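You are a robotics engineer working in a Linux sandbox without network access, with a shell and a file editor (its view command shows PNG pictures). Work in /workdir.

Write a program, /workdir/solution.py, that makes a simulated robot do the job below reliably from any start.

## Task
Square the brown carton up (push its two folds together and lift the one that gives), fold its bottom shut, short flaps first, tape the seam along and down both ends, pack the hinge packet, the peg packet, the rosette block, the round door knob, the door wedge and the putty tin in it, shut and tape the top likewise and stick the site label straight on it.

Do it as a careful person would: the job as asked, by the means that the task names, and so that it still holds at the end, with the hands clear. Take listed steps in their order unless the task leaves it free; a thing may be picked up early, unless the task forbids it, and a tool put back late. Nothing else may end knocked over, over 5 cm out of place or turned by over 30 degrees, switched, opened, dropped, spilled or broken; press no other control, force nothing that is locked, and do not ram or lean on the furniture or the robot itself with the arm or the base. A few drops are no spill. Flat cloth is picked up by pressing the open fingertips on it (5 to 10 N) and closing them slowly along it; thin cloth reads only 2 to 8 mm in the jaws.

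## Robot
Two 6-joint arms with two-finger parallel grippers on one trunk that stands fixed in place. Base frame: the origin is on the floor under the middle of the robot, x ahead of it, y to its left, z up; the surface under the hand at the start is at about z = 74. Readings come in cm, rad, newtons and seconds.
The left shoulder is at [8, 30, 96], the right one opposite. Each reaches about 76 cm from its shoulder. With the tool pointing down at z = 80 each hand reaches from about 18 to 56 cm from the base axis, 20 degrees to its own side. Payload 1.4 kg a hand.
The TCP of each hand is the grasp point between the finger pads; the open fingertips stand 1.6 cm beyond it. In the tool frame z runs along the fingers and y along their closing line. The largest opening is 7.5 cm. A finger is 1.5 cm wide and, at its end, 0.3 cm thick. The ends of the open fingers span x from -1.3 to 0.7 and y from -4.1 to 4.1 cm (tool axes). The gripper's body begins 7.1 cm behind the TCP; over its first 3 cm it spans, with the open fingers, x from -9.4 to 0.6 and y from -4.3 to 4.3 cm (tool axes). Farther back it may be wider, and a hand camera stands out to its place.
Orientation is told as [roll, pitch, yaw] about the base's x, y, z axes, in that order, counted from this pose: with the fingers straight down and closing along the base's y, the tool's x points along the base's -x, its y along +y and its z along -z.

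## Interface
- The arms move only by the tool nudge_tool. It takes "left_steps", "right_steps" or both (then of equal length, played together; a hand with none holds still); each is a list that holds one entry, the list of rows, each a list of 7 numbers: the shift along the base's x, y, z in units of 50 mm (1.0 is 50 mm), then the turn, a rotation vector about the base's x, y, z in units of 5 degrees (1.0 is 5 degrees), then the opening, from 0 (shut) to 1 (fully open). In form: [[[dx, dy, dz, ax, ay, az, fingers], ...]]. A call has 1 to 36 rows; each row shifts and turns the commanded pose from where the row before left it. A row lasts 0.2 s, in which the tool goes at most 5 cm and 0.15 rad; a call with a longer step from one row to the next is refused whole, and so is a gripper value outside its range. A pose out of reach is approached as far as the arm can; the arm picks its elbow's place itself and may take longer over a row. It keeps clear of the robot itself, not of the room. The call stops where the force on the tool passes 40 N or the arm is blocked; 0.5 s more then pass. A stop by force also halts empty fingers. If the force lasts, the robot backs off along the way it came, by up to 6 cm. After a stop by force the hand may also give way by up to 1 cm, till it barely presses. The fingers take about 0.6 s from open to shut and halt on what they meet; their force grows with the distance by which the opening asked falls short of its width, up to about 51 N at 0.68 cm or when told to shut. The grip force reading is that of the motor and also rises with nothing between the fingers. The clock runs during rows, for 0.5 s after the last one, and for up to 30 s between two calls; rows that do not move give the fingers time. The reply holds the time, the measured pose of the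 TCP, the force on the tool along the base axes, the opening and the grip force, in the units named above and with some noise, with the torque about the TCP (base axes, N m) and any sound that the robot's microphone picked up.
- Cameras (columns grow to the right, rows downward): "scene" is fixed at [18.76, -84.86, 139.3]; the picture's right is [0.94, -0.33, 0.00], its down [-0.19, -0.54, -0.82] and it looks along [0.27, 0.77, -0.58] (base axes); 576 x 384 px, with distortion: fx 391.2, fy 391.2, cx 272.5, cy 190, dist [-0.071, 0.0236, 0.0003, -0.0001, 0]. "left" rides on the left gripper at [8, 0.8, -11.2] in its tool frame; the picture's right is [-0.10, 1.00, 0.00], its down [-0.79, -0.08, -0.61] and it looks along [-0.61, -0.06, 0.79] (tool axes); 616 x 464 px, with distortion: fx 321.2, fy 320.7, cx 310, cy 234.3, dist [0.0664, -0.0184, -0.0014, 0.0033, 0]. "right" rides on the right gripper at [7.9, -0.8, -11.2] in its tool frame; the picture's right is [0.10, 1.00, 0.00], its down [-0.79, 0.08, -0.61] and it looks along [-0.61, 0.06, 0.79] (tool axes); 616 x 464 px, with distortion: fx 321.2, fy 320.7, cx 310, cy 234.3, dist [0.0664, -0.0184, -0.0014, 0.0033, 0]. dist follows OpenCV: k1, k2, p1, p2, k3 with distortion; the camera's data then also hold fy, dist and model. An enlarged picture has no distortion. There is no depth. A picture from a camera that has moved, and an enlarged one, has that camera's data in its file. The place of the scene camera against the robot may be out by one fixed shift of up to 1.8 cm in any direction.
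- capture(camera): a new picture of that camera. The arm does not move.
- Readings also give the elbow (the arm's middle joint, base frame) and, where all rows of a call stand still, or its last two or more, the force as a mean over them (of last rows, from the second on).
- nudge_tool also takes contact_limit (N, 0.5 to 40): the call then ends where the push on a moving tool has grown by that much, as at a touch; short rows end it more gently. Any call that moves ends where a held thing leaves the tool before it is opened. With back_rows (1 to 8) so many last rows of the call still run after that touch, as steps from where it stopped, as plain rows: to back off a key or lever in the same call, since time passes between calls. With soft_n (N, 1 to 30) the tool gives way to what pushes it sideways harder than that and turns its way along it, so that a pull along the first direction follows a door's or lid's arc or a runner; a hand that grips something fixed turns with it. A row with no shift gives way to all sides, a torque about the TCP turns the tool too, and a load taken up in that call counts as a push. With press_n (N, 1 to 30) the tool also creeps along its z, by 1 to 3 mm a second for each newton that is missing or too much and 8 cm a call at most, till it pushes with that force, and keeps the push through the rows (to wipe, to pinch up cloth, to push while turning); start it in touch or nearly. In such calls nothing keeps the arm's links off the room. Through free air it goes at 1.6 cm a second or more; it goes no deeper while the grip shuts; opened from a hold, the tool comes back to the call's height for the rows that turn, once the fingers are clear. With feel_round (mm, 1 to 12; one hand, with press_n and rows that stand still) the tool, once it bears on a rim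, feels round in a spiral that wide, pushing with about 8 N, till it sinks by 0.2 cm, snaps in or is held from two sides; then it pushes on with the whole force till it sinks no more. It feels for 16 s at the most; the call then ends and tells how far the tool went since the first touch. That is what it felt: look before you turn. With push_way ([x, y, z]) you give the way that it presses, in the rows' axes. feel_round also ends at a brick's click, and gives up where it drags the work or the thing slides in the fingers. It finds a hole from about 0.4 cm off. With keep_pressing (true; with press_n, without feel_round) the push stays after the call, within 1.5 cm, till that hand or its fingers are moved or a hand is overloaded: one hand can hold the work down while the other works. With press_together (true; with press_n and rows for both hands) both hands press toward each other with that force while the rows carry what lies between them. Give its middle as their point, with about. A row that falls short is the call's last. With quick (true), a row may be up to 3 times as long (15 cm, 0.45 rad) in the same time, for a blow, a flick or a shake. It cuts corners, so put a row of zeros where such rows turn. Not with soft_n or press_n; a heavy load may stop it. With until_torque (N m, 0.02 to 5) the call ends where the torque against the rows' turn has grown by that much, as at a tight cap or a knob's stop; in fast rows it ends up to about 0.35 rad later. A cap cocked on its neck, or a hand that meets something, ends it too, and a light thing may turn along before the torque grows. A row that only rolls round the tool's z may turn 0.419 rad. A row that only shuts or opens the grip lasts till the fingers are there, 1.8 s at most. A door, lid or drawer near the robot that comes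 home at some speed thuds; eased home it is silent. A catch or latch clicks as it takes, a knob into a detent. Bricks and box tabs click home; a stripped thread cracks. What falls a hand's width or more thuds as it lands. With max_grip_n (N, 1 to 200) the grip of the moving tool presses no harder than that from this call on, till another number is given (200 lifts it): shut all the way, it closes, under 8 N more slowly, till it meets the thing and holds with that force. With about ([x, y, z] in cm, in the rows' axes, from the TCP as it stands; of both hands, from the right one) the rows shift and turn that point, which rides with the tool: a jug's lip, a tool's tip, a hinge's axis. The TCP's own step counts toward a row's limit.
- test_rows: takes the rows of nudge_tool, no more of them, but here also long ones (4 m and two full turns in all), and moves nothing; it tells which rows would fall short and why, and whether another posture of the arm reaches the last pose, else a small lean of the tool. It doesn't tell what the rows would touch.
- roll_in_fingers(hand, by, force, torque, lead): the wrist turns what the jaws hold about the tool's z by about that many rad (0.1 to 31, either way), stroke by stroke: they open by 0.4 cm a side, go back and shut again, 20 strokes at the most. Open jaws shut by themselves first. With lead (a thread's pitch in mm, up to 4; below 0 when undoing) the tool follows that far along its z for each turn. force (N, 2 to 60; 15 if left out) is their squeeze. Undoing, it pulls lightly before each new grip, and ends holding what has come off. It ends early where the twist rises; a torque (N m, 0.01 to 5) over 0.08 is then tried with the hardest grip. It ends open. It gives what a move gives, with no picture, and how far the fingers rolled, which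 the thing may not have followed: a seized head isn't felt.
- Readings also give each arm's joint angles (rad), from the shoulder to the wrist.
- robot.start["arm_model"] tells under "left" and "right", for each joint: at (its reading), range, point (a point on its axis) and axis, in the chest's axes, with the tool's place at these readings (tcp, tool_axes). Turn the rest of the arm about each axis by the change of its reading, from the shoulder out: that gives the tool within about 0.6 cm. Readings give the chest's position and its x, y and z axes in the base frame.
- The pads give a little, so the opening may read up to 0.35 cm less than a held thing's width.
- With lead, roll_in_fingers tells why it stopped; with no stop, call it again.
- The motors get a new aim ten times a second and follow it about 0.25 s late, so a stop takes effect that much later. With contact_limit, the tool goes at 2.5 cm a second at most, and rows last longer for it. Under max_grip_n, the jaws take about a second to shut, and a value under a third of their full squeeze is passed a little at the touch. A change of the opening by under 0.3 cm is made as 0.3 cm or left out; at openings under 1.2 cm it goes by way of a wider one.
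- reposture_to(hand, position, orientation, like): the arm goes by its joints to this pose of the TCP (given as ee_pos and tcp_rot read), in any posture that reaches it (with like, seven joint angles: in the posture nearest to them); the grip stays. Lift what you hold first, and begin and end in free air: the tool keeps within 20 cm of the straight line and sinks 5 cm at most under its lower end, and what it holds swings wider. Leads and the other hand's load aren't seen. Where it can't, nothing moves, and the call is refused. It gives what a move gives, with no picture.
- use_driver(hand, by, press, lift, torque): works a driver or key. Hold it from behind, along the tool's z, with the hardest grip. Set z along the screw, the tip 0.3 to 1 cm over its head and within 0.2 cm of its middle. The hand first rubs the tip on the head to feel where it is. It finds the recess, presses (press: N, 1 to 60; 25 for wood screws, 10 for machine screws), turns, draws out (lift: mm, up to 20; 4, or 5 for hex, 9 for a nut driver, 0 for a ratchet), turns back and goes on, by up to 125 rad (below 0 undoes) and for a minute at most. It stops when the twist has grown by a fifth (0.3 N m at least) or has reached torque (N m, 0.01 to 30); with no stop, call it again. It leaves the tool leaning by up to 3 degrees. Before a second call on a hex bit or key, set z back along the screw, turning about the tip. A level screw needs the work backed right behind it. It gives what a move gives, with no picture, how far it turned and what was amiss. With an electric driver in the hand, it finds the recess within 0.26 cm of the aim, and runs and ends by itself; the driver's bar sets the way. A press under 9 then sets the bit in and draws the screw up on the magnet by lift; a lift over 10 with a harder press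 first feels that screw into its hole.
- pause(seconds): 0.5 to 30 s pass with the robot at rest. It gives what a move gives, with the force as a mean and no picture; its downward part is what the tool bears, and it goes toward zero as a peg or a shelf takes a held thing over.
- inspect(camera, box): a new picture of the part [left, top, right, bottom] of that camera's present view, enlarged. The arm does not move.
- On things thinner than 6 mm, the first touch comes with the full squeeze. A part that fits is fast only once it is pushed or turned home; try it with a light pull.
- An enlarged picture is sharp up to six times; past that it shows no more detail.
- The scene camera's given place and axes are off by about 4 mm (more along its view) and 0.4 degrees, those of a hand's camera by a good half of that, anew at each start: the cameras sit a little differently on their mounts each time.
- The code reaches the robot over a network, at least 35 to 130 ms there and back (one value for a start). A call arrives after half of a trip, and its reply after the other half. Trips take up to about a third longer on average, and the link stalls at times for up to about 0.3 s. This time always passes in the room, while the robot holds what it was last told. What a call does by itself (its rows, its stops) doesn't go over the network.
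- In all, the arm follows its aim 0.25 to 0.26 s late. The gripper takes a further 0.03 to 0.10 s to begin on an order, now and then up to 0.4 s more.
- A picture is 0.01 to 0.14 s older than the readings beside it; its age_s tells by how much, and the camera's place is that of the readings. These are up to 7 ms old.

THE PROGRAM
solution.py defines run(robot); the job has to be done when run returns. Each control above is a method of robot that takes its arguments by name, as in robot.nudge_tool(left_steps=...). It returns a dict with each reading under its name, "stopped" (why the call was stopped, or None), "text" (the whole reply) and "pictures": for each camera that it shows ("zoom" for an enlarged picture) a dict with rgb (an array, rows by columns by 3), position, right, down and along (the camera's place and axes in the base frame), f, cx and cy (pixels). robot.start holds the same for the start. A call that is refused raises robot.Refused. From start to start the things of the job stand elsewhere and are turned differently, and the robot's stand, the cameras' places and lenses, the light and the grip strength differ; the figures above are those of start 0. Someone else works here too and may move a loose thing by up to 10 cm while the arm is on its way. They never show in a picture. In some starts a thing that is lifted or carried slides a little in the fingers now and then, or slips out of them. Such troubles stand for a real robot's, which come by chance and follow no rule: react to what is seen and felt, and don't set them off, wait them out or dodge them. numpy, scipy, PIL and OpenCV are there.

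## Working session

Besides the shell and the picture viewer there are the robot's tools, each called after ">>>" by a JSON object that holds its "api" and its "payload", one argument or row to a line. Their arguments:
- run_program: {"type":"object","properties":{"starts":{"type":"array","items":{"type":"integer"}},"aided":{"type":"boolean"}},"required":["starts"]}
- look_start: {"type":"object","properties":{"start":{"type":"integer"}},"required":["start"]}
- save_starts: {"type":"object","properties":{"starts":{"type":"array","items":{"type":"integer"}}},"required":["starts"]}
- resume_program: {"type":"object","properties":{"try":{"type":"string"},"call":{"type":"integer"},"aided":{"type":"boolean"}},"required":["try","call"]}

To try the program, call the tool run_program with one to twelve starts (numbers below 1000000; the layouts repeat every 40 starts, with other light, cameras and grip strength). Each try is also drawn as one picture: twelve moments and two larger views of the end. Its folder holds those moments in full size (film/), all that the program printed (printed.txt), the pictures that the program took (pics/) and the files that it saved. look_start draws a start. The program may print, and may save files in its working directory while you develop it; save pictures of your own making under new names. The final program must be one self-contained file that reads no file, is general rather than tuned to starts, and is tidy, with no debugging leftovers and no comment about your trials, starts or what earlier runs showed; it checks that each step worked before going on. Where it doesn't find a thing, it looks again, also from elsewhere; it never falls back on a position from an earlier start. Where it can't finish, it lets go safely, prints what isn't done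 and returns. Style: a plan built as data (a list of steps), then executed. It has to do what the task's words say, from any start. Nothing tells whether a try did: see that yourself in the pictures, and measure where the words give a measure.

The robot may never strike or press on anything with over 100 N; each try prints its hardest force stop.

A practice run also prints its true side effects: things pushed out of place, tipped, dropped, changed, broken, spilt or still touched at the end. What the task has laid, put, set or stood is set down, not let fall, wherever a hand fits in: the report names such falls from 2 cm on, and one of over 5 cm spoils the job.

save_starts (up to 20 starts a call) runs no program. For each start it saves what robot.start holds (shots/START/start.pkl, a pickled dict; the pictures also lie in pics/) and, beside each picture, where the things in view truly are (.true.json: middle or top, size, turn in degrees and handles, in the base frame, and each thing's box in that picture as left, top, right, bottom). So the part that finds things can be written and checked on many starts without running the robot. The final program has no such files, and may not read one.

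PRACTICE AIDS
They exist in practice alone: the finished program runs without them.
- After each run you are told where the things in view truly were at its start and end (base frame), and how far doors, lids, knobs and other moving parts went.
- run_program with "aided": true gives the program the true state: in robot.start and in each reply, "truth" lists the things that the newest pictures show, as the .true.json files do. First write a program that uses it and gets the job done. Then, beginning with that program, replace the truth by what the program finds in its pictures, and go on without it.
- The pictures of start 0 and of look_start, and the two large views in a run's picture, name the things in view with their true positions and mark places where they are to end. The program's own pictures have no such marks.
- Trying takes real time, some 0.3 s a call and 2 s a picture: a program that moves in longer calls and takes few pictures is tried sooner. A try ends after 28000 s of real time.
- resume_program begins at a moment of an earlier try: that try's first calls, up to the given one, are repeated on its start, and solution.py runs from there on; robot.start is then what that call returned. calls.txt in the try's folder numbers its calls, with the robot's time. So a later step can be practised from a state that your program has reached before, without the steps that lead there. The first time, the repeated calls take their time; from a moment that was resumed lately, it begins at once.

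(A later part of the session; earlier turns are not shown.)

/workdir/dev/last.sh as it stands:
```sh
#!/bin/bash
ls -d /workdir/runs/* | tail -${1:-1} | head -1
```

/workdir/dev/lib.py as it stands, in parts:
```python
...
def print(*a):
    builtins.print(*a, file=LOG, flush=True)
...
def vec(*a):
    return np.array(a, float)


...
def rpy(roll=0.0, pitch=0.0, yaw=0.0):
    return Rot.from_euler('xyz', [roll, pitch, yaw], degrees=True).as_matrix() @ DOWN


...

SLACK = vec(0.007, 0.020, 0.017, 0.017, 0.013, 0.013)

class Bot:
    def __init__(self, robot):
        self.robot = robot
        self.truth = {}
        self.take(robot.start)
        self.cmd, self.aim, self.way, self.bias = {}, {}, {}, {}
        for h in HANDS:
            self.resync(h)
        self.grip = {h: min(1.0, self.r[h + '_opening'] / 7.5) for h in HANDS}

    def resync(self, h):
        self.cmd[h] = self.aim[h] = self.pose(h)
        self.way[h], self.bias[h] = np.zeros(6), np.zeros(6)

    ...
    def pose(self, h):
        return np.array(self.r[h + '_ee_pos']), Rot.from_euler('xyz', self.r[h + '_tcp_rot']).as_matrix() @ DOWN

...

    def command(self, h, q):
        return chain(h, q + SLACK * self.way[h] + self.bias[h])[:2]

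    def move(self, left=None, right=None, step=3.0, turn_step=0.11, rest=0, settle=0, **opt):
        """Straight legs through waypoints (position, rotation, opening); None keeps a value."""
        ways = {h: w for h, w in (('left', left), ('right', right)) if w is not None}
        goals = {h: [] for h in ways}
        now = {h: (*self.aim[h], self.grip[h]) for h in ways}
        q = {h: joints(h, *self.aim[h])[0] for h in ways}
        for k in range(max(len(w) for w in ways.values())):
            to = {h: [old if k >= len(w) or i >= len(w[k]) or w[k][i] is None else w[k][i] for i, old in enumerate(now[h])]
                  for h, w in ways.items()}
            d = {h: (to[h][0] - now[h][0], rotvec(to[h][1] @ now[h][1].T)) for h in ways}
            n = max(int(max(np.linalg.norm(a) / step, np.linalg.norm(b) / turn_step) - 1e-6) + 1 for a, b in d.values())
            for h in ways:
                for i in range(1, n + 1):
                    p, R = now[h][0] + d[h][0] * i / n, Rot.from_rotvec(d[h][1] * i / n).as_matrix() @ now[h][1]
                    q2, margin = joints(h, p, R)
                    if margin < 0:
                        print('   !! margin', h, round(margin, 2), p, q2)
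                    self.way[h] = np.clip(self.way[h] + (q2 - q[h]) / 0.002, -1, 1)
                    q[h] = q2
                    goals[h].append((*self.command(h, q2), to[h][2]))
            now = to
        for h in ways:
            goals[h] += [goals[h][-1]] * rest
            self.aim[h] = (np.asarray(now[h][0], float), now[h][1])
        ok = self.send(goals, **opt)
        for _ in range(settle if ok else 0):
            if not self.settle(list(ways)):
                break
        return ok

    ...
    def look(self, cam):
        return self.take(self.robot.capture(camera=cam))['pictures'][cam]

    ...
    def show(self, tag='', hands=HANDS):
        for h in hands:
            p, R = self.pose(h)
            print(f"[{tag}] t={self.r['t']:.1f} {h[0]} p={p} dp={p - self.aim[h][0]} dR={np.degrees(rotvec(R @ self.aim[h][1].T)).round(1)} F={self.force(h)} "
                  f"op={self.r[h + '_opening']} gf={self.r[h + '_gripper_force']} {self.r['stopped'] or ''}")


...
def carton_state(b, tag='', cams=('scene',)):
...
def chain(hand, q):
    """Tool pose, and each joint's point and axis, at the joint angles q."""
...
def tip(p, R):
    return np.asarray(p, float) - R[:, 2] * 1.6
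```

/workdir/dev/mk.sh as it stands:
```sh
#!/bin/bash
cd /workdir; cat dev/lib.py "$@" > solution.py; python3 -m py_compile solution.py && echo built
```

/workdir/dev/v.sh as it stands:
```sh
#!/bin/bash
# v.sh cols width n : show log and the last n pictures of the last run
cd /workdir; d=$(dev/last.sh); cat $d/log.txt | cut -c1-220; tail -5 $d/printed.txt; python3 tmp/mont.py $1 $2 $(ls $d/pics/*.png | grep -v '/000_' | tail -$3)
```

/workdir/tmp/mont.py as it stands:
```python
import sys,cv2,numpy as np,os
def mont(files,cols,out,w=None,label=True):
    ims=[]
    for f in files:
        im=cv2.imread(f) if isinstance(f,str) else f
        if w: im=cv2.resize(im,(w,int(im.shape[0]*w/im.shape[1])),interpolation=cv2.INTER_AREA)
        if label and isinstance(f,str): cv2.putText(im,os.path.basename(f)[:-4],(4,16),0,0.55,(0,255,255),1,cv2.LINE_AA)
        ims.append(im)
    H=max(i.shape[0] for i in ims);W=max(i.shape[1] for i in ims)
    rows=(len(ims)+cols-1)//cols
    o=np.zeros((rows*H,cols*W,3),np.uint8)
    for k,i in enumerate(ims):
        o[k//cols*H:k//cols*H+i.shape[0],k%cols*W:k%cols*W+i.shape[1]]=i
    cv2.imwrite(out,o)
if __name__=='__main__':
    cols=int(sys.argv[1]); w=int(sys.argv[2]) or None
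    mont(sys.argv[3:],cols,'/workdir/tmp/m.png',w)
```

```bash
cd /workdir; dev/v.sh 4 400 12
```

```text
[pre] t=3.2 l p=[41.47 19.71 81.14] dp=[-0.17 -0.09 -0.2 ] dR=[0.2 0.2 0.3] F=[0.4 0.  1.9] op=0.0 gf=39.1 
[pre] t=3.2 r p=[ 39.35 -27.77  80.98] dp=[-1.01 -0.22 -0.38] dR=[ 0.1  2.3 -0.1] F=[0.  0.1 0.3] op=0.0 gf=39.3 
[pre2] t=4.8 l p=[41.21 18.34 77.22] dp=[-0.43  0.04 -0.12] dR=[ 0.1  0.8 -0.2] F=[1.  0.3 0.5] op=0.0 gf=39.4 
[pre2] t=4.8 r p=[ 39.77 -26.99  77.14] dp=[-0.59  0.06 -0.22] dR=[ 0.3  1.2 -0.1] F=[ 0.  -1.3  1.7] op=0.0 gf=38.8 
[pre3] t=5.9 l p=[42.11 18.23 77.43] dp=[ 0.47 -0.07  0.09] dR=[ 0.  -0.7  0.3] F=[-2.6  1.6  1.3] op=0.0 gf=39.4 
[pre3] t=5.9 r p=[ 41.05 -27.15  77.53] dp=[ 0.69 -0.1   0.17] dR=[-0.2 -1.   0.3] F=[-2.6 -0.2  2.4] op=0.0 gf=39.6 
[down] t=7.4 l p=[41.65 18.27 75.72] dp=[ 0.01 -0.03  0.88] dR=[0.  0.1 0.5] F=[-2.7  4.3 10.8] op=0.0 gf=39.3 
[down] t=7.4 r p=[ 40.14 -27.1   75.57] dp=[-0.22 -0.05  0.71] dR=[-0.1  0.4  0.4] F=[-3.2 -2.4 12.8] op=0.0 gf=39.2 
[touch] t=9.8 l p=[41.63 18.04 75.76] dp=[-0.01  1.24  0.74] dR=[0.7 0.8 1.8] F=[-3.6  8.5 12. ] op=0.0 gf=39.3 
[touch] t=9.8 r p=[ 40.58 -26.02  75.85] dp=[0.22 0.03 0.03] dR=[-0.2 -0.5 -0.2] F=[ 2.2 -1.1 -0.9] op=0.0 gf=39.9 
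[touch2] t=11.4 l p=[41.63 18.04 75.74] dp=[-0.01  1.24  0.72] dR=[0.7 0.8 1.8] F=[-4.2  9.4 12.8] op=0.0 gf=39.3 
[touch2] t=11.4 r p=[ 40.61 -24.26  75.9 ] dp=[ 0.25 -0.21  0.03] dR=[-0.7 -0.6 -0.2] F=[ 2.4 -1.9 -0.4] op=0.0 gf=39.3 
<touch> c=[43.7, 5.3, 74.2] yaw=-90.0 tilt=0 sz=[24.0, 10.1, 0.4] bbf=0 bw=178 lbf=0 ltf=0 lw=2 rbf=-0 rw=2
[a10] t=12.9 r p=[ 41.02 -23.76  78.41] dp=[ 0.66 -0.04  0.15] dR=[-0.6 -1.2 -0.3] F=[-0.6 -0.1 -2.4] op=0.0 gf=39.2 
<a10> c=[43.7, 5.5, 74.2] yaw=-91.0 tilt=0 sz=[24.0, 10.1, 0.4] bbf=0 bw=178 lbf=0 ltf=0 lw=2 rbf=-0 rw=2
[a20] t=14.2 r p=[ 40.96 -22.94  81.  ] dp=[0.6  0.   0.13] dR=[-0.3 -1.1  0. ] F=[ 0.3 -1.1 -2.2] op=0.0 gf=39.1 
<a20> c=[43.7, 5.5, 74.2] yaw=-91.0 tilt=0 sz=[24.0, 10.1, 0.4] bbf=0 bw=178 lbf=0 ltf=0 lw=2 rbf=-0 rw=2
[a35] t=15.9 r p=[ 40.82 -20.91  84.56] dp=[0.46 0.05 0.1 ] dR=[-0.1 -0.8  0.2] F=[-0.4 -1.5 -2. ] op=0.0 gf=39.7 
<a35> c=[43.7, 5.5, 74.2] yaw=-91.0 tilt=0 sz=[24.0, 10.1, 0.4] in=[39.2, 5.5, 82.8],-91.0 bbf=0 bw=178 lbf=0 ltf=0 lw=2 rbf=-0 rw=2
[a50] t=17.6 r p=[ 40.75 -18.    87.53] dp=[0.39 0.13 0.09] dR=[ 0.3 -0.8  0.1] F=[-0.3 -0.7 -0.8] op=0.0 gf=38.7 
<a50> c=[43.7, 5.5, 74.2] yaw=-91.0 tilt=0 sz=[24.0, 10.1, 0.4] in=[39.2, 5.5, 82.8],-91.0 bw=178 fbf=0 lbf=0 ltf=0 lw=2 rbf=-0 rw=2
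[a70] t=19.5 r p=[ 40.56 -13.23  90.06] dp=[ 0.2   0.15 -0.08] dR=[ 0.4 -0.7  0.2] F=[-0.4 -1.4 -1.6] op=0.0 gf=39.4 
<a70> c=[43.7, 5.5, 74.2] yaw=-91.0 tilt=0 sz=[24.0, 10.1, 0.4] in=[39.2, 5.5, 82.8],-91.0 bbf=0 bw=178 fbf=0 lbf=0 ltf=0 lw=2 rw=2
[a90] t=21.4 r p=[40.51 -7.86 91.  ] dp=[ 0.15  0.19 -0.07] dR=[ 0.2 -0.3  0.1] F=[-3.8 -2.  -0.4] op=0.0 gf=39.2 
<a90> c=[43.7, 5.5, 74.2] yaw=-91.0 tilt=0 sz=[24.0, 10.1, 0.4] in=[39.2, 5.5, 82.8],-91.0 bbf=0 bw=178 fbf=0 lbf=0 ltf=0 lw=2 rw=2
[a105] t=23.1 r p=[40.56 -3.82 90.51] dp=[ 0.2   0.23 -0.03] dR=[ 0.5 -0.7  0.1] F=[-2.4 -2.  -0.3] op=0.0 gf=39.6 
<a105> c=[43.7, 5.5, 74.2] yaw=-91.0 tilt=0 sz=[24.0, 10.1, 0.4] in=[39.2, 5.5, 82.8],-91.0 bbf=0 bw=178 fbf=0 lbf=0 ltf=0 lw=2 rw=2
<rel> c=[43.7, 5.5, 74.2] yaw=-91.0 tilt=0 sz=[24.0, 10.1, 0.4] in=[39.2, 5.5, 82.8],-91.0 bw=178 fbf=0 lbf=0 ltf=0 lw=2 rbf=-0 rw=2
<rel5> c=[43.7, 5.5, 74.2] yaw=-91.0 tilt=0 sz=[24.0, 10.1, 0.4] in=[39.2, 5.5, 82.8],-91.0 bw=178 fbf=0 lbf=0 ltf=0 lw=2 rbf=-0 rw=2
```

View /workdir/tmp/m.png

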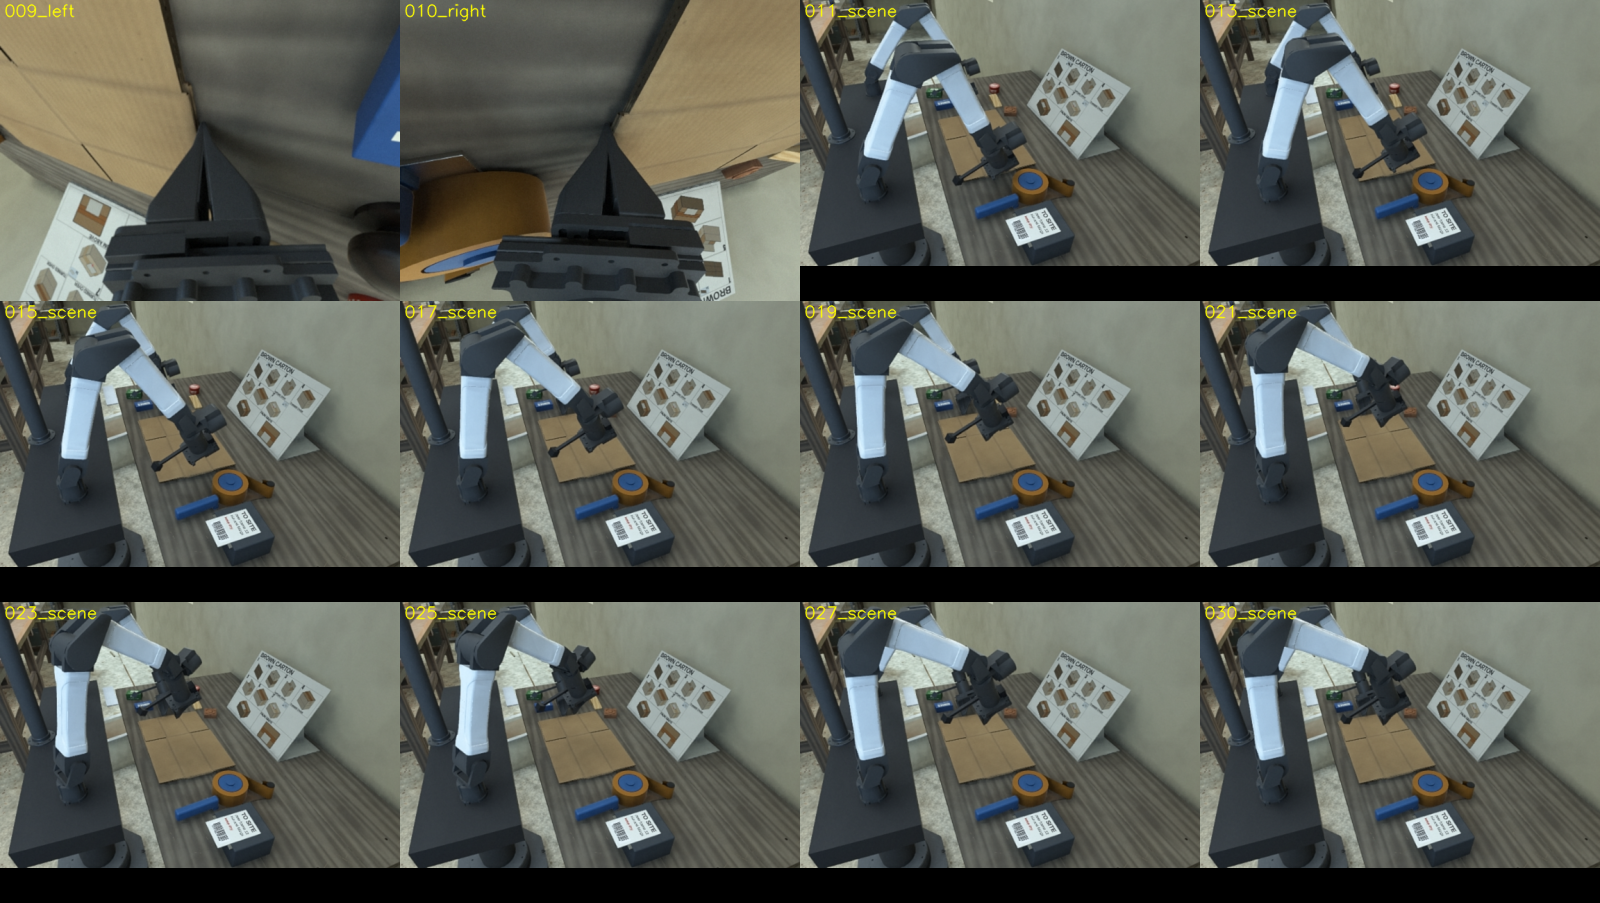

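```bash
cd /workdir; cat > dev/e2.py <<'E'
def tipof(b,h):
    p,R=b.pose(h); return p+1.6*R[:,2]
def run(robot):
    b=Bot(robot)
    RL=rpy(-30,-15,0); RR=rpy(20,-25,0)
    b.move(left=[(tip((43,17,80),RL),RL,0)],right=[(tip((42,-26.5,88),RR),RR,0),(tip((42,-26.5,80),RR),RR,0)])
    b.move(left=[(tip((43,16.7,73.7),RL),)],right=[(tip((42,-26.5,73.7),RR),)],step=1,rest=1); b.show('down')
    zr=tipof(b,'right')[2]
    b.move(right=[(tip((42,-26.5,zr+.35),RR),),(tip((42,-23,zr+.35),RR),)],step=0.5); b.show('touch')
    b.look('left'); b.look('right')
    carton_state(b,'touch')
    y0=tipof(b,'right')[1]+16.7
    for a in (5,10,20,35,50,70,90,105):
        t=np.radians(a)
        r=15.2 if a<40 else 14.5
        b.move(right=[(tip((42,y0-r*np.cos(t),zr+.3+r*np.sin(t)),RR),)],step=1.0); b.show(f'a{a}',['right'])
        carton_state(b,f'a{a}')
    b.move(right=[(tip((41,-16,92),RR),)],step=1.0)
    carton_state(b,'rel')
    robot.pause(seconds=5)
    carton_state(b,'rel5')
E
dev/mk.sh dev/e2.py
```

```text
built
```

>>> {"api": "run_program", "payload": {
  "starts": [0],
  "aided": true
}}

```text
start 0: the program ran to its end; ended at 29 s after 26 calls; force stops 0; side effects: none; picture: runs/012_start0/film.png
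truly, at the start (base frame, cm): brown carton middle [43.5, 4.0, 74.2], turned -90.0 degrees; hinge packet middle [35.1, 28.1, 75.4], turned -179.0 degrees; brown carton inside top [39.0, 4.0, 82.8], turned -90.0 degrees; peg packet middle [32.9, 41.0, 75.7], turned -21.0 degrees; rosette block middle [62.6, 12.4, 75.2], turned -23.0 degrees; round door knob middle [46.6, 30.4, 75.9], turned 103.0 degrees; door wedge middle [59.4, 23.2, 75.5], turned -88.0 degrees; putty tin middle [63.4, 35.5, 75.7], turned -34.0 degrees; site label middle [42.0, -50.0, 81.5], turned -90.0 degrees; brown carton back bottom flap middle [34.1, -13.0, 75.2], turned to 0.0 degrees (shut 90.0, open 0.0); brown carton front bottom flap middle [34.1, 4.0, 74.2], turned to 0.0 degrees (shut 90.0, open 0.0); brown carton left bottom flap middle [34.5, 7.5, 74.9], turned to 0.0 degrees (shut 90.0, open 0.0); brown carton right bottom flap middle [34.5, -16.5, 74.5], turned to -0.0 degrees (shut 90.0, open 0.0); brown carton back wall middle [43.5, -13.0, 75.2], turned to 178.0 degrees (shut 90.0, open 0.0); brown carton left wall middle [43.5, 7.5, 74.9], turned to 2.0 degrees (shut 90.0, open 0.0); brown carton right wall middle [43.5, -16.5, 74.5], turned to 2.0 degrees (shut 90.0, open 0.0)
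truly, at the end (base frame, cm): brown carton middle [43.9, 5.8, 74.2], turned -92.0 degrees; hinge packet middle [35.1, 28.1, 75.4], turned -179.0 degrees; brown carton inside top [39.4, 6.0, 82.8], turned -92.0 degrees; peg packet middle [32.9, 41.0, 75.7], turned -21.0 degrees; rosette block middle [62.6, 12.4, 75.2], turned -23.0 degrees; round door knob middle [46.6, 30.4, 75.9], turned 103.0 degrees; door wedge middle [59.4, 23.2, 75.5], turned -88.0 degrees; putty tin middle [63.4, 35.5, 75.7], turned -34.0 degrees; site label middle [42.0, -50.0, 81.5], turned -90.0 degrees; brown carton left wall middle [44.0, 10.4, 78.5], turned to 27.5 degrees (shut 90.0, open 0.0); brown carton left bottom flap middle [35.0, 10.6, 78.5], turned to -0.0 degrees (shut 90.0, open 0.0); brown carton back wall middle [43.4, -9.3, 82.4], turned to 152.5 degrees (shut 90.0, open 0.0); brown carton left top flap middle [53.0, 10.1, 78.5], turned to -0.0 degrees (shut 90.0, open 0.0); brown carton back bottom flap middle [34.0, -9.0, 82.4], turned to -0.0 degrees (shut 90.0, open 0.0); brown carton right wall middle [43.3, -13.8, 78.1], turned to 27.5 degrees (shut 90.0, open 0.0); brown carton front bottom flap middle [34.5, 6.1, 74.2], turned to 0.4 degrees (shut 90.0, open 0.0)
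truly, parts that move: brown carton back bottom flap turns from 90 (shut) to 0 (open) degrees: 0 at the start, 0 to 0 on the way, -0 at the end; brown carton front bottom flap turns from 90 (shut) to 0 (open) degrees: 0 at the start, 0 to 0.4 on the way, 0.4 at the end; brown carton left bottom flap turns from 90 (shut) to 0 (open) degrees: 0 at the start, 0 to 0 on the way, -0 at the end; brown carton right bottom flap turns from 90 (shut) to 0 (open) degrees: -0 at the start, -0 to -0 on the way, 0 at the end; brown carton back wall turns from 90 (shut) to 0 (open) degrees: 178 at the start, 85.2 to 178 on the way, 152.5 at the end; brown carton left wall turns from 90 (shut) to 0 (open) degrees: 2 at the start, 2 to 94.8 on the way, 27.5 at the end; brown carton right wall turns from 90 (shut) to 0 (open) degrees: 2 at the start, 2 to 94.8 on the way, 27.5 at the end; brown carton left top flap turns from 90 (shut) to 0 (open) degrees: 0 at the start, 0 to 0 on the way, -0 at the end
```

```bash
cd /workdir; dev/v.sh 4 400 12
```

```text
[down] t=5.4 l p=[42.26 17.63 75.73] dp=[-0.38  0.13  0.69] dR=[0.2 0.6 0.5] F=[-0.5  3.2  8.1] op=0.0 gf=39.4 
[down] t=5.4 r p=[ 40.76 -27.17  75.59] dp=[-0.6  -0.12  0.53] dR=[0.6 1.  0.1] F=[-2.8 -3.  10.3] op=0.0 gf=38.8 
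[touch] t=7.8 l p=[42.25 17.64 75.74] dp=[-0.39  0.14  0.7 ] dR=[0.1 0.6 0.5] F=[-1.5  2.5  8.6] op=0.0 gf=39.4 
[touch] t=7.8 r p=[ 41.26 -24.32  75.89] dp=[-0.1  -0.77 -0.05] dR=[-1.2  0.2 -0.7] F=[ 1.6 -2.5  0.8] op=0.0 gf=39.3 
<touch> c=[43.6, 5.1, 74.2] yaw=-90.0 tilt=0 sz=[24.0, 10.1, 0.4] bbf=0 bw=178 lbf=0 ltf=0 lw=2 rbf=-0 rw=2
[a5] t=9.2 r p=[ 41.51 -24.12  76.82] dp=[ 0.15 -1.32 -0.39] dR=[-2.8  0.1 -1.4] F=[-0.3 -3.8 -1.5] op=0.0 gf=39.2 
<a5> c=[43.6, 5.1, 74.4] yaw=-90.0 tilt=1 sz=[24.0, 10.1, 0.4] bbf=0 bw=178 lbf=0 ltf=0 lw=2 rbf=-0 rw=2
[a10] t=10.3 r p=[ 41.53 -24.07  78.12] dp=[ 0.17 -1.44 -0.4 ] dR=[-3.   0.  -1.6] F=[ 0.2 -3.5 -2.6] op=0.0 gf=39.5 
<a10> c=[43.6, 5.1, 74.8] yaw=-90.0 tilt=3 sz=[24.0, 10.1, 0.4] bbf=0 bw=178 lbf=0 ltf=0 lw=2 rbf=-0 rw=2
[a20] t=11.6 r p=[ 41.77 -23.73  80.77] dp=[ 0.41 -1.79 -0.31] dR=[-3.6 -0.5 -2. ] F=[-1.5 -5.  -2.2] op=0.0 gf=39.8 
<a20> c=[43.7, 5.2, 75.6] yaw=-89.0 tilt=7 sz=[24.0, 10.1, 0.4] in=[39.2, 6.1, 84.2],-89.0 bw=178 lbf=0 ltf=0 lw=2 rbf=-0 rw=2
[a35] t=13.1 r p=[ 41.84 -22.97  84.1 ] dp=[ 0.48 -2.86 -0.5 ] dR=[-5.9 -0.6 -2.9] F=[-0.7 -6.7 -0.3] op=0.0 gf=39.4 
<a35> c=[43.7, 5.4, 76.5] yaw=-89.0 tilt=11 sz=[24.0, 10.1, 0.4] in=[39.2, 7.0, 85.0],-89.0 bbf=0 bw=178 lbf=0 ltf=0 lw=2 rbf=-0 rw=2
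[a50] t=14.7 r p=[ 42.01 -22.09  86.35] dp=[ 0.65 -5.11 -0.64] dR=[-10.5  -1.1  -4.8] F=[  0.  -12.1  -0.1] op=0.0 gf=39.6 
<a50> c=[43.8, 5.5, 77.1] yaw=-89.0 tilt=14 sz=[24.0, 10.1, 0.4] in=[39.3, 7.5, 85.5],-89.0 bbf=0 bw=178 lbf=0 ltf=0 lw=2 rbf=-0 rw=2
[a70] t=16.8 r p=[ 42.38 -20.88  88.57] dp=[ 1.02 -8.26 -0.94] dR=[-16.7  -1.6  -7.9] F=[ -0.8 -19.3   3.3] op=0.0 gf=38.9 
<a70> c=[43.9, 5.8, 77.8] yaw=-88.0 tilt=17 sz=[24.0, 10.1, 0.4] in=[39.4, 8.2, 86.1],-88.0 bbf=0 bw=178 lbf=0 ltf=0 lw=2 rbf=-0 rw=2
[a90] t=18.6 r p=[ 43.04 -19.56  89.76] dp=[  1.68 -11.9   -0.63] dR=[-23.8  -2.6 -10.1] F=[ -3.1 -23.9   6.5] op=0.0 gf=38.9 
<a90> c=[44.3, 5.8, 75.6] yaw=-88.0 tilt=7 sz=[24.0, 10.1, 0.4] in=[39.7, 6.6, 84.2],-88.0 bbf=-0 bw=148 lbf=0 ltf=0 lw=32 rbf=-0 rw=32
[a105] t=20.1 r p=[41.56 -5.12 89.56] dp=[ 0.2  -1.22 -0.33] dR=[-2.1 -0.  -0.9] F=[-3.2 -5.8  0. ] op=0.0 gf=38.9 
<a105> c=[44.4, 5.8, 74.3] yaw=-89.0 tilt=1 sz=[24.0, 10.1, 0.4] bbf=0 bw=85 lbf=-0 ltf=-0 lw=95 rbf=0 rtf=-0 rw=95
<rel> c=[43.9, 5.8, 74.2] yaw=-92.0 tilt=0 sz=[24.0, 10.1, 0.4] in=[39.4, 6.0, 82.8],-92.0 bbf=-0 bw=152 fbf=0 lbf=-0 ltf=-0 lw=28 rw=28
<rel5> c=[43.9, 5.8, 74.2] yaw=-92.0 tilt=0 sz=[24.0, 10.1, 0.4] in=[39.4, 6.0, 82.8],-92.0 bbf=-0 bw=152 fbf=0 lbf=-0 ltf=-0 lw=28 rw=28
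```

View /workdir/tmp/m.png

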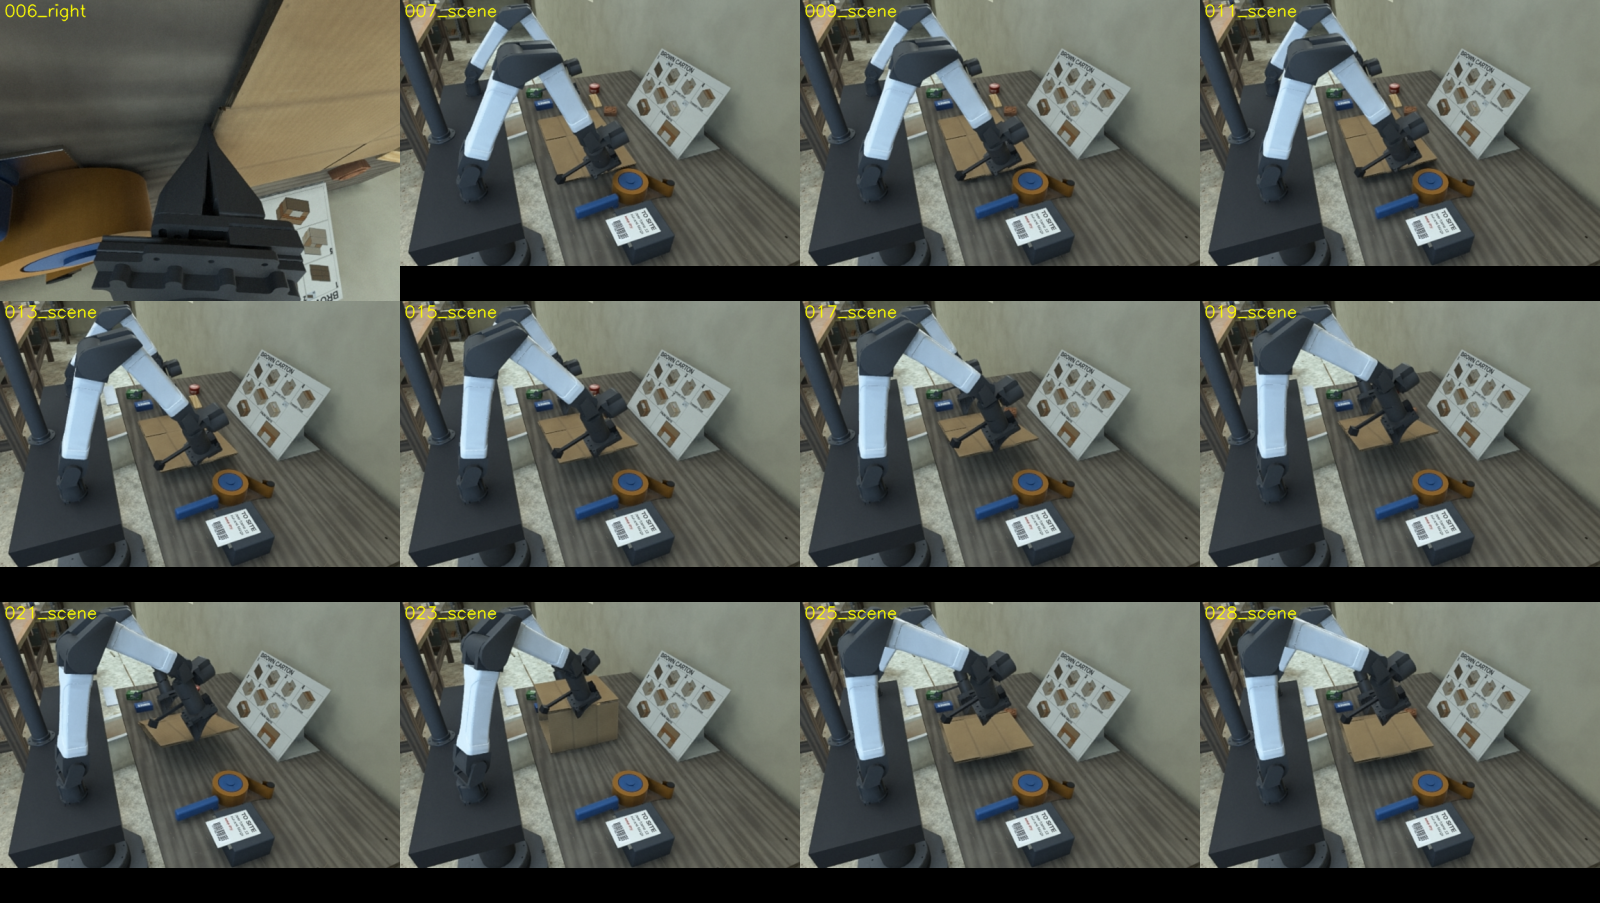

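```bash
cd /workdir
python3 - <<'E'
s=open('/workdir/dev/lib.py').read()
s=s.replace("""    def command(self, h, q):
        return chain(h, q + SLACK * self.way[h] + self.bias[h])[:2]
""","""    def command(self, h, q, push=None):
        p, R, P, A = chain(h, q)
        load = np.cross(A, (p + 1.2 * R[:, 2] - P) / 100) @ (self.push[h] if push is None else push) / STIFF
        return chain(h, q + SLACK * self.way[h] + self.bias[h] + load)[:2]
""")
s=s.replace("SLACK = vec(","STIFF = vec(80, 80, 80, 20, 10, 10)\nSLACK = vec(")
s=s.replace("self.cmd, self.aim, self.way, self.bias = {}, {}, {}, {}","self.cmd, self.aim, self.way, self.bias, self.push = {}, {}, {}, {}, {}")
s=s.replace("self.way[h], self.bias[h] = np.zeros(6), np.zeros(6)","self.way[h], self.bias[h], self.push[h] = np.zeros(6), np.zeros(6), np.zeros(3)")
s=s.replace("now = {h: (*self.aim[h], self.grip[h]) for h in ways}","now = {h: (*self.aim[h], self.grip[h], self.push[h]) for h in ways}")
s=s.replace("""            for h in ways:
                for i in range(1, n + 1):""","""            n = max(n, *(int(np.linalg.norm(to[h][3] - now[h][3]) / 2.5) + 1 for h in ways))
            for h in ways:
                for i in range(1, n + 1):""")
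s=s.replace("goals[h].append((*self.command(h, q2), to[h][2]))","goals[h].append((*self.command(h, q2, now[h][3] + (to[h][3] - now[h][3]) * i / n), to[h][2]))")
s=s.replace("self.aim[h] = (np.asarray(now[h][0], float), now[h][1])","self.aim[h], self.push[h] = (np.asarray(now[h][0], float), now[h][1]), now[h][3]")
s=s.replace("Straight legs through waypoints (position, rotation, opening)","Straight legs through waypoints (position, rotation, opening, push)")
s+='''
def tipof(b, h, side=0.0):
    p, R = b.pose(h)
    return p + 1.6 * R[:, 2] + side * R[:, 1]


def dump(b, **extra):
    import pickle
    pickle.dump(dict(cmd=b.cmd, aim=b.aim, way=b.way, bias=b.bias, push=b.push, grip=b.grip, **extra), open('state.pkl', 'wb'))

'''
open('/workdir/dev/lib.py','w').write(s)
E
cat > dev/e2.py <<'E'
def run(robot):
    b=Bot(robot)
    RL=rpy(-30,-15,0); RR=rpy(25,-25,0); w=3.4
    def fork(p,R=RR): return tip(p,R)+R[:,1]*w/2
    low=lambda: tipof(b,'right',-w/2)
    b.move(left=[(tip((43,17,80),RL),RL,0)],right=[(fork((42,-26.2,88)),RR,w/7.5),(fork((42,-26.2,80)),)])
    b.move(left=[(tip((43,16.7,73.7),RL),)],right=[(fork((42,-26.2,73.9)),)],step=1,rest=1); b.show('down')
    zr=low()[2]; print(zr)
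    b.move(right=[(fork((42,-26.2,zr+.35)),),(fork((42,-23,zr+.35)),)],step=0.5); b.show('touch')
    b.look('right')
    yc=low()[1]
    b.move(right=[(fork((42,yc,zr+.35)),None,None,vec(0,5,0)),(fork((42,yc+.6,zr+7)),)],step=1); b.show('lift',['right'])
    carton_state(b,'lift')
    for F in (10,14,18,22,26,30):
        b.move(right=[(None,None,None,vec(0,F,F*0.17))],left=[(None,None,None,vec(0,-F*0.8,0))]); b.show(f'F{F}')
        carton_state(b,f'F{F}')
        if low()[1]>yc+2.2: break
    yb=yc+16.5
    def arc(a,r,yb): return vec(42,yb-r*np.cos(np.radians(a)),zr+r*np.sin(np.radians(a)))
    b.move(right=[(fork(arc(50,16,yb)),None,None,vec(0,3,0))],left=[(None,None,None,vec(0,0,0))]); b.show('50')
    carton_state(b,'50')
    b.move(left=[(tip((43,16.5,74.8),RL),),(tip((43,9,74.8),RL),)],right=[(None,),(fork(arc(75,15.5,yb-7)),)],step=1); yb-=7; b.show('75')
    carton_state(b,'75')
    b.move(right=[(fork(arc(92,15.5,yb)),None,None,vec(0,2,-8))],step=1); b.show('92')
    carton_state(b,'92'); b.look('right')
    b.move(left=[(tip((43,16,80),RL),),(tip((40,32,95),RL),)]); b.show('lfree')
    carton_state(b,'lfree')
    for a in (110,130,150):
        b.move(right=[(fork(arc(a,15.5,yb)),None,None,vec(0,1,-6 if a<120 else -3))],step=1); b.show(f'a{a}',['right'])
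        carton_state(b,f'a{a}')
    b.move(right=[(fork(arc(a,16,yb)),None,None,vec(0,0,0)) for a in (130,110,90,70,60)],step=1.5)
    carton_state(b,'rel')
E
dev/mk.sh dev/e2.py
```

```text
built
```

>>> {"api": "run_program", "payload": {
  "starts": [0],
  "aided": true
}}

```text
start 0: the program ran to its end; ended at 37 s after 33 calls; force stops 0; side effects: none; picture: runs/013_start0/film.png
truly, at the start (base frame, cm): brown carton middle [43.5, 4.0, 74.2], turned -90.0 degrees; hinge packet middle [35.1, 28.1, 75.4], turned -179.0 degrees; brown carton inside top [39.0, 4.0, 82.8], turned -90.0 degrees; peg packet middle [32.9, 41.0, 75.7], turned -21.0 degrees; rosette block middle [62.6, 12.4, 75.2], turned -23.0 degrees; round door knob middle [46.6, 30.4, 75.9], turned 103.0 degrees; door wedge middle [59.4, 23.2, 75.5], turned -88.0 degrees; putty tin middle [63.4, 35.5, 75.7], turned -34.0 degrees; site label middle [42.0, -50.0, 81.5], turned -90.0 degrees; brown carton back bottom flap middle [34.1, -13.0, 75.2], turned to 0.0 degrees (shut 90.0, open 0.0); brown carton front bottom flap middle [34.1, 4.0, 74.2], turned to 0.0 degrees (shut 90.0, open 0.0); brown carton left bottom flap middle [34.5, 7.5, 74.9], turned to 0.0 degrees (shut 90.0, open 0.0); brown carton right bottom flap middle [34.5, -16.5, 74.5], turned to -0.0 degrees (shut 90.0, open 0.0); brown carton back wall middle [43.5, -13.0, 75.2], turned to 178.0 degrees (shut 90.0, open 0.0); brown carton left wall middle [43.5, 7.5, 74.9], turned to 2.0 degrees (shut 90.0, open 0.0); brown carton right wall middle [43.5, -16.5, 74.5], turned to 2.0 degrees (shut 90.0, open 0.0)
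truly, at the end (base frame, cm): brown carton middle [42.8, 13.5, 74.2], turned -90.0 degrees; hinge packet middle [35.1, 28.1, 75.4], turned -179.0 degrees; brown carton inside top [38.4, 13.5, 82.8], turned -90.0 degrees; peg packet middle [32.9, 41.0, 75.7], turned -21.0 degrees; rosette block middle [62.6, 12.4, 75.2], turned -23.0 degrees; round door knob middle [46.6, 30.4, 75.9], turned 103.0 degrees; door wedge middle [59.4, 23.2, 75.5], turned -88.0 degrees; putty tin middle [63.4, 35.5, 75.7], turned -34.0 degrees; site label middle [42.0, -50.0, 81.5], turned -90.0 degrees; blue tape gun middle [45.9, -35.3, 76.9], turned 5.0 degrees; brown carton right wall middle [42.8, -7.0, 74.5], turned to 2.0 degrees (shut 90.0, open 0.0); brown carton right bottom flap middle [33.9, -7.0, 74.5], turned to 0.7 degrees (shut 90.0, open 0.0); brown carton back wall middle [42.8, -3.5, 75.2], turned to 178.0 degrees (shut 90.0, open 0.0); brown carton right top flap middle [51.8, -7.0, 74.5], turned to 0.1 degrees (shut 90.0, open 0.0); brown carton back bottom flap middle [33.5, -3.5, 75.2], turned to -0.4 degrees (shut 90.0, open 0.0); brown carton back top flap middle [52.2, -3.5, 75.1], turned to 0.2 degrees (shut 90.0, open 0.0)
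truly, parts that move: brown carton back bottom flap turns from 90 (shut) to 0 (open) degrees: 0 at the start, -0.4 to 0 on the way, -0.4 at the end; brown carton front bottom flap turns from 90 (shut) to 0 (open) degrees: 0 at the start, 0 to 0.8 on the way, 0.8 at the end; brown carton left bottom flap turns from 90 (shut) to 0 (open) degrees: 0 at the start, 0 to 0 on the way, 0 at the end; brown carton right bottom flap turns from 90 (shut) to 0 (open) degrees: -0 at the start, -0 to 0.7 on the way, 0.7 at the end; brown carton back wall turns from 90 (shut) to 0 (open) degrees: 178 at the start, 178 to 178 on the way, 178 at the end; brown carton left wall turns from 90 (shut) to 0 (open) degrees: 2 at the start, 2 to 2.1 on the way, 2 at the end; brown carton right wall turns from 90 (shut) to 0 (open) degrees: 2 at the start, 2 to 2.1 on the way, 2 at the end; brown carton left top flap turns from 90 (shut) to 0 (open) degrees: 0 at the start, 0 to 0 on the way, 0 at the end
```

```bash
cd /workdir; dev/v.sh 4 400 12
```

```text
[down] t=5.4 l p=[42.29 17.61 75.74] dp=[-0.35  0.11  0.7 ] dR=[0.1 0.5 0.3] F=[-0.7  3.3  7.8] op=0.0 gf=39.4 
[down] t=5.4 r p=[ 40.54 -25.51  76.3 ] dp=[-0.54 -0.17  0.43] dR=[ 0.4  1.2 -0.2] F=[-2.5 -2.7  9.6] op=3.43 gf=0.1 
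74.31117709848114
[touch] t=7.8 l p=[42.28 17.62 75.74] dp=[-0.36  0.12  0.7 ] dR=[-0.   0.6  0.5] F=[-1.   2.5  9.1] op=0.0 gf=39.2 
[touch] t=7.8 r p=[ 40.95 -22.72  76.55] dp=[-0.13 -0.58 -0.08] dR=[-0.7  0.3 -1. ] F=[ 2.5 -3.   0.3] op=3.45 gf=0.4 
[lift] t=10.5 r p=[ 41.29 -21.98  83.32] dp=[0.21 0.18 0.04] dR=[ 0.2 -0.3 -0.2] F=[ 0.1 -4.2 -2.6] op=3.49 gf=1.9 
<lift> c=[43.6, 5.2, 76.1] yaw=-90.0 tilt=9 sz=[24.0, 10.1, 0.4] in=[39.2, 6.6, 84.7],-90.0 bbf=0 bw=178 lbf=0 ltf=0 lw=2 rbf=-0 rw=2
[F10] t=12.2 l p=[42.23 17.34 75.81] dp=[-0.41 -0.16  0.77] dR=[-0.5  0.9  0.6] F=[-2.9 10.7  8.6] op=0.0 gf=39.1 
[F10] t=12.2 r p=[ 41.41 -21.67  83.95] dp=[0.33 0.49 0.67] dR=[ 0.8 -0.4 -0.4] F=[ 0.1 -6.8 -1. ] op=3.5 gf=3.2 
<F10> c=[43.7, 5.3, 76.3] yaw=-89.0 tilt=10 sz=[24.0, 10.1, 0.4] in=[39.2, 6.8, 84.8],-89.0 bbf=0 bw=178 lbf=0 ltf=0 lw=2 rbf=-0 rw=2
[F14] t=13.3 l p=[42.22 17.24 75.86] dp=[-0.42 -0.26  0.82] dR=[-0.6  0.9  0.5] F=[-1.6 14.3  8.7] op=0.0 gf=39.1 
[F14] t=13.3 r p=[ 41.54 -21.51  84.27] dp=[0.46 0.65 0.99] dR=[ 1.2 -0.9 -0.4] F=[  0.3 -11.9   0.2] op=3.54 gf=4.5 
<F14> c=[43.7, 5.3, 76.4] yaw=-89.0 tilt=11 sz=[24.0, 10.1, 0.4] in=[39.3, 6.8, 84.9],-89.0 bbf=0 bw=178 lbf=0 ltf=0 lw=2 rbf=-0 rw=2
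[F18] t=14.4 l p=[42.2  17.15 75.86] dp=[-0.44 -0.35  0.82] dR=[-0.8  0.9  0.5] F=[-2.9 15.7  9.4] op=0.0 gf=38.8 
[F18] t=14.4 r p=[ 41.85 -21.28  84.68] dp=[0.77 0.88 1.4 ] dR=[ 1.7 -1.5 -0.2] F=[ -0.5 -14.3   0.4] op=3.55 gf=5.9 
<F18> c=[43.8, 5.3, 76.5] yaw=-89.0 tilt=11 sz=[24.0, 10.1, 0.4] in=[39.3, 6.9, 85.0],-89.0 bbf=0 bw=178 lbf=0 ltf=0 lw=2 rbf=-0 rw=2
[F22] t=15.5 l p=[42.18 17.02 75.88] dp=[-0.46 -0.48  0.84] dR=[-0.9  0.9  0.5] F=[-2.1 19.6  8.8] op=0.0 gf=38.8 
[F22] t=15.5 r p=[ 42.14 -21.01  85.27] dp=[1.06 1.15 1.99] dR=[ 2.4 -2.4 -0.1] F=[  0.6 -18.4   1.3] op=3.59 gf=7.1 
<F22> c=[44.0, 5.4, 76.7] yaw=-88.0 tilt=12 sz=[24.0, 10.1, 0.4] in=[39.4, 7.0, 85.2],-88.0 bbf=0 bw=178 lbf=0 ltf=0 lw=2 rbf=-0 rw=2
[F26] t=16.6 l p=[42.18 16.95 75.9 ] dp=[-0.46 -0.55  0.86] dR=[-1.1  1.   0.4] F=[-3.6 22.   8.1] op=0.0 gf=39.3 
[F26] t=16.6 r p=[ 43.14 -20.63  86.25] dp=[2.06 1.53 2.97] dR=[ 3.5 -4.8  0.3] F=[  1.3 -20.2   2.2] op=3.6 gf=8.3 
<F26> c=[44.3, 5.5, 77.0] yaw=-86.0 tilt=14 sz=[24.0, 10.1, 0.4] in=[39.7, 7.2, 85.4],-86.0 bbf=0 bw=178 lbf=0 ltf=0 lw=2 rbf=-0 rw=2
[50] t=19.3 l p=[42.3  17.61 75.75] dp=[-0.34  0.11  0.71] dR=[-0.3  1.   1.1] F=[-1.9  3.5  8.8] op=0.0 gf=39.0 
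[50] t=19.3 r p=[ 43.04 -19.56  88.95] dp=[ 1.96 -3.01  0.42] dR=[-4.9 -3.8 -4.1] F=[ -0.1 -11.    0.7] op=3.54 gf=4.5 
<50> c=[44.2, 5.7, 77.9] yaw=-87.0 tilt=18 sz=[24.0, 10.1, 0.4] in=[39.6, 8.1, 86.1],-87.0 bbf=0 bw=178 lbf=0 ltf=0 lw=2 rbf=-0 rw=2
[75] t=22.1 l p=[42.42 16.51 75.84] dp=[-0.22  6.71 -0.3 ] dR=[11.8  2.9  4.8] F=[-5.3 20.3 19.5] op=0.0 gf=38.8 
[75] t=22.1 r p=[ 42.11 -19.02  91.34] dp=[ 1.03 -1.75  0.09] dR=[-3.2 -2.  -2.5] F=[ 0.  -5.6 -0.9] op=3.49 gf=2.6 
<75> c=[43.9, 5.9, 78.6] yaw=-88.0 tilt=22 sz=[24.0, 10.1, 0.4] in=[39.4, 9.0, 86.6],-88.0 bbf=0 bw=178 lbf=0 ltf=0 lw=2 rbf=-0 rw=2
[92] t=23.9 l p=[42.43 16.51 75.83] dp=[-0.21  6.71 -0.31] dR=[12.4  2.8  5. ] F=[-5.6 20.3 18.8] op=0.0 gf=39.6 
[92] t=23.9 r p=[ 42.27 -18.94  89.06] dp=[ 1.19 -6.22 -2.71] dR=[-13.4  -0.7  -6.9] F=[ -2.4 -15.8   3.8] op=3.57 gf=6.0 
<92> c=[44.0, 5.7, 78.0] yaw=-88.0 tilt=18 sz=[24.0, 10.1, 0.4] in=[39.4, 8.3, 86.2],-88.0 bbf=0 bw=178 lbf=0 ltf=0 lw=2 rbf=-0 rw=2
   !! heard: thud || stopped: None
[lfree] t=27.2 l p=[40.01 33.05 96.28] dp=[ 0.37  0.25 -0.06] dR=[ 0.5 -1.   0.8] F=[-2.5 -0.7 -1. ] op=0.0 gf=39.1 
[lfree] t=27.2 r p=[ 39.81 -13.4   89.16] dp=[-1.27 -0.68 -2.61] dR=[-3.4  4.3 -0.3] F=[-2.2 -1.1  0.3] op=3.43 gf=0.1 
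<lfree> c=[42.8, 13.5, 74.2] yaw=-90.0 tilt=0 sz=[24.0, 10.1, 0.4] in=[38.4, 13.5, 82.8],-90.0 bbf=-0 btf=0 bw=178 rbf=1 rtf=0 rw=2
[a110] t=28.9 r p=[39.67 -8.63 88.51] dp=[-1.41 -0.67 -2.33] dR=[-2.6  4.1  0.4] F=[-2.2 -1.6 -0.2] op=3.43 gf=0.1 
<a110> c=[42.8, 13.5, 74.2] yaw=-90.0 tilt=0 sz=[24.0, 10.1, 0.4] in=[38.4, 13.5, 82.8],-90.0 bbf=-0 btf=0 bw=178 lw=2 rbf=1 rtf=0 rw=2
[a130] t=30.8 r p=[40.13 -3.5  86.85] dp=[-0.95 -0.2  -1.3 ] dR=[-1.4  2.2  0.3] F=[-3.2 -1.   0.2] op=3.43 gf=0.0 
<a130> c=[42.8, 13.5, 74.2] yaw=-90.0 tilt=0 sz=[24.0, 10.1, 0.4] in=[38.4, 13.5, 82.8],-90.0 bbf=-0 btf=0 bw=178 fbf=1 rbf=1 rtf=0 rw=2
[a150] t=32.7 r p=[40.14 -0.23 82.79] dp=[-0.94 -0.39 -1.24] dR=[-1.3  2.2  0.4] F=[-3.5 -2.4  0.2] op=3.43 gf=0.1 
<a150> c=[42.8, 13.5, 74.2] yaw=-90.0 tilt=0 sz=[24.0, 10.1, 0.4] in=[38.4, 13.5, 82.8],-90.0 bbf=-0 btf=0 bw=178 fbf=1 rbf=1 rtf=0 rw=2
<rel> c=[42.8, 13.5, 74.2] yaw=-90.0 tilt=0 sz=[24.0, 10.1, 0.4] in=[38.4, 13.5, 82.8],-90.0 bbf=-0 btf=0 bw=178 rbf=1 rtf=0 rw=2
```

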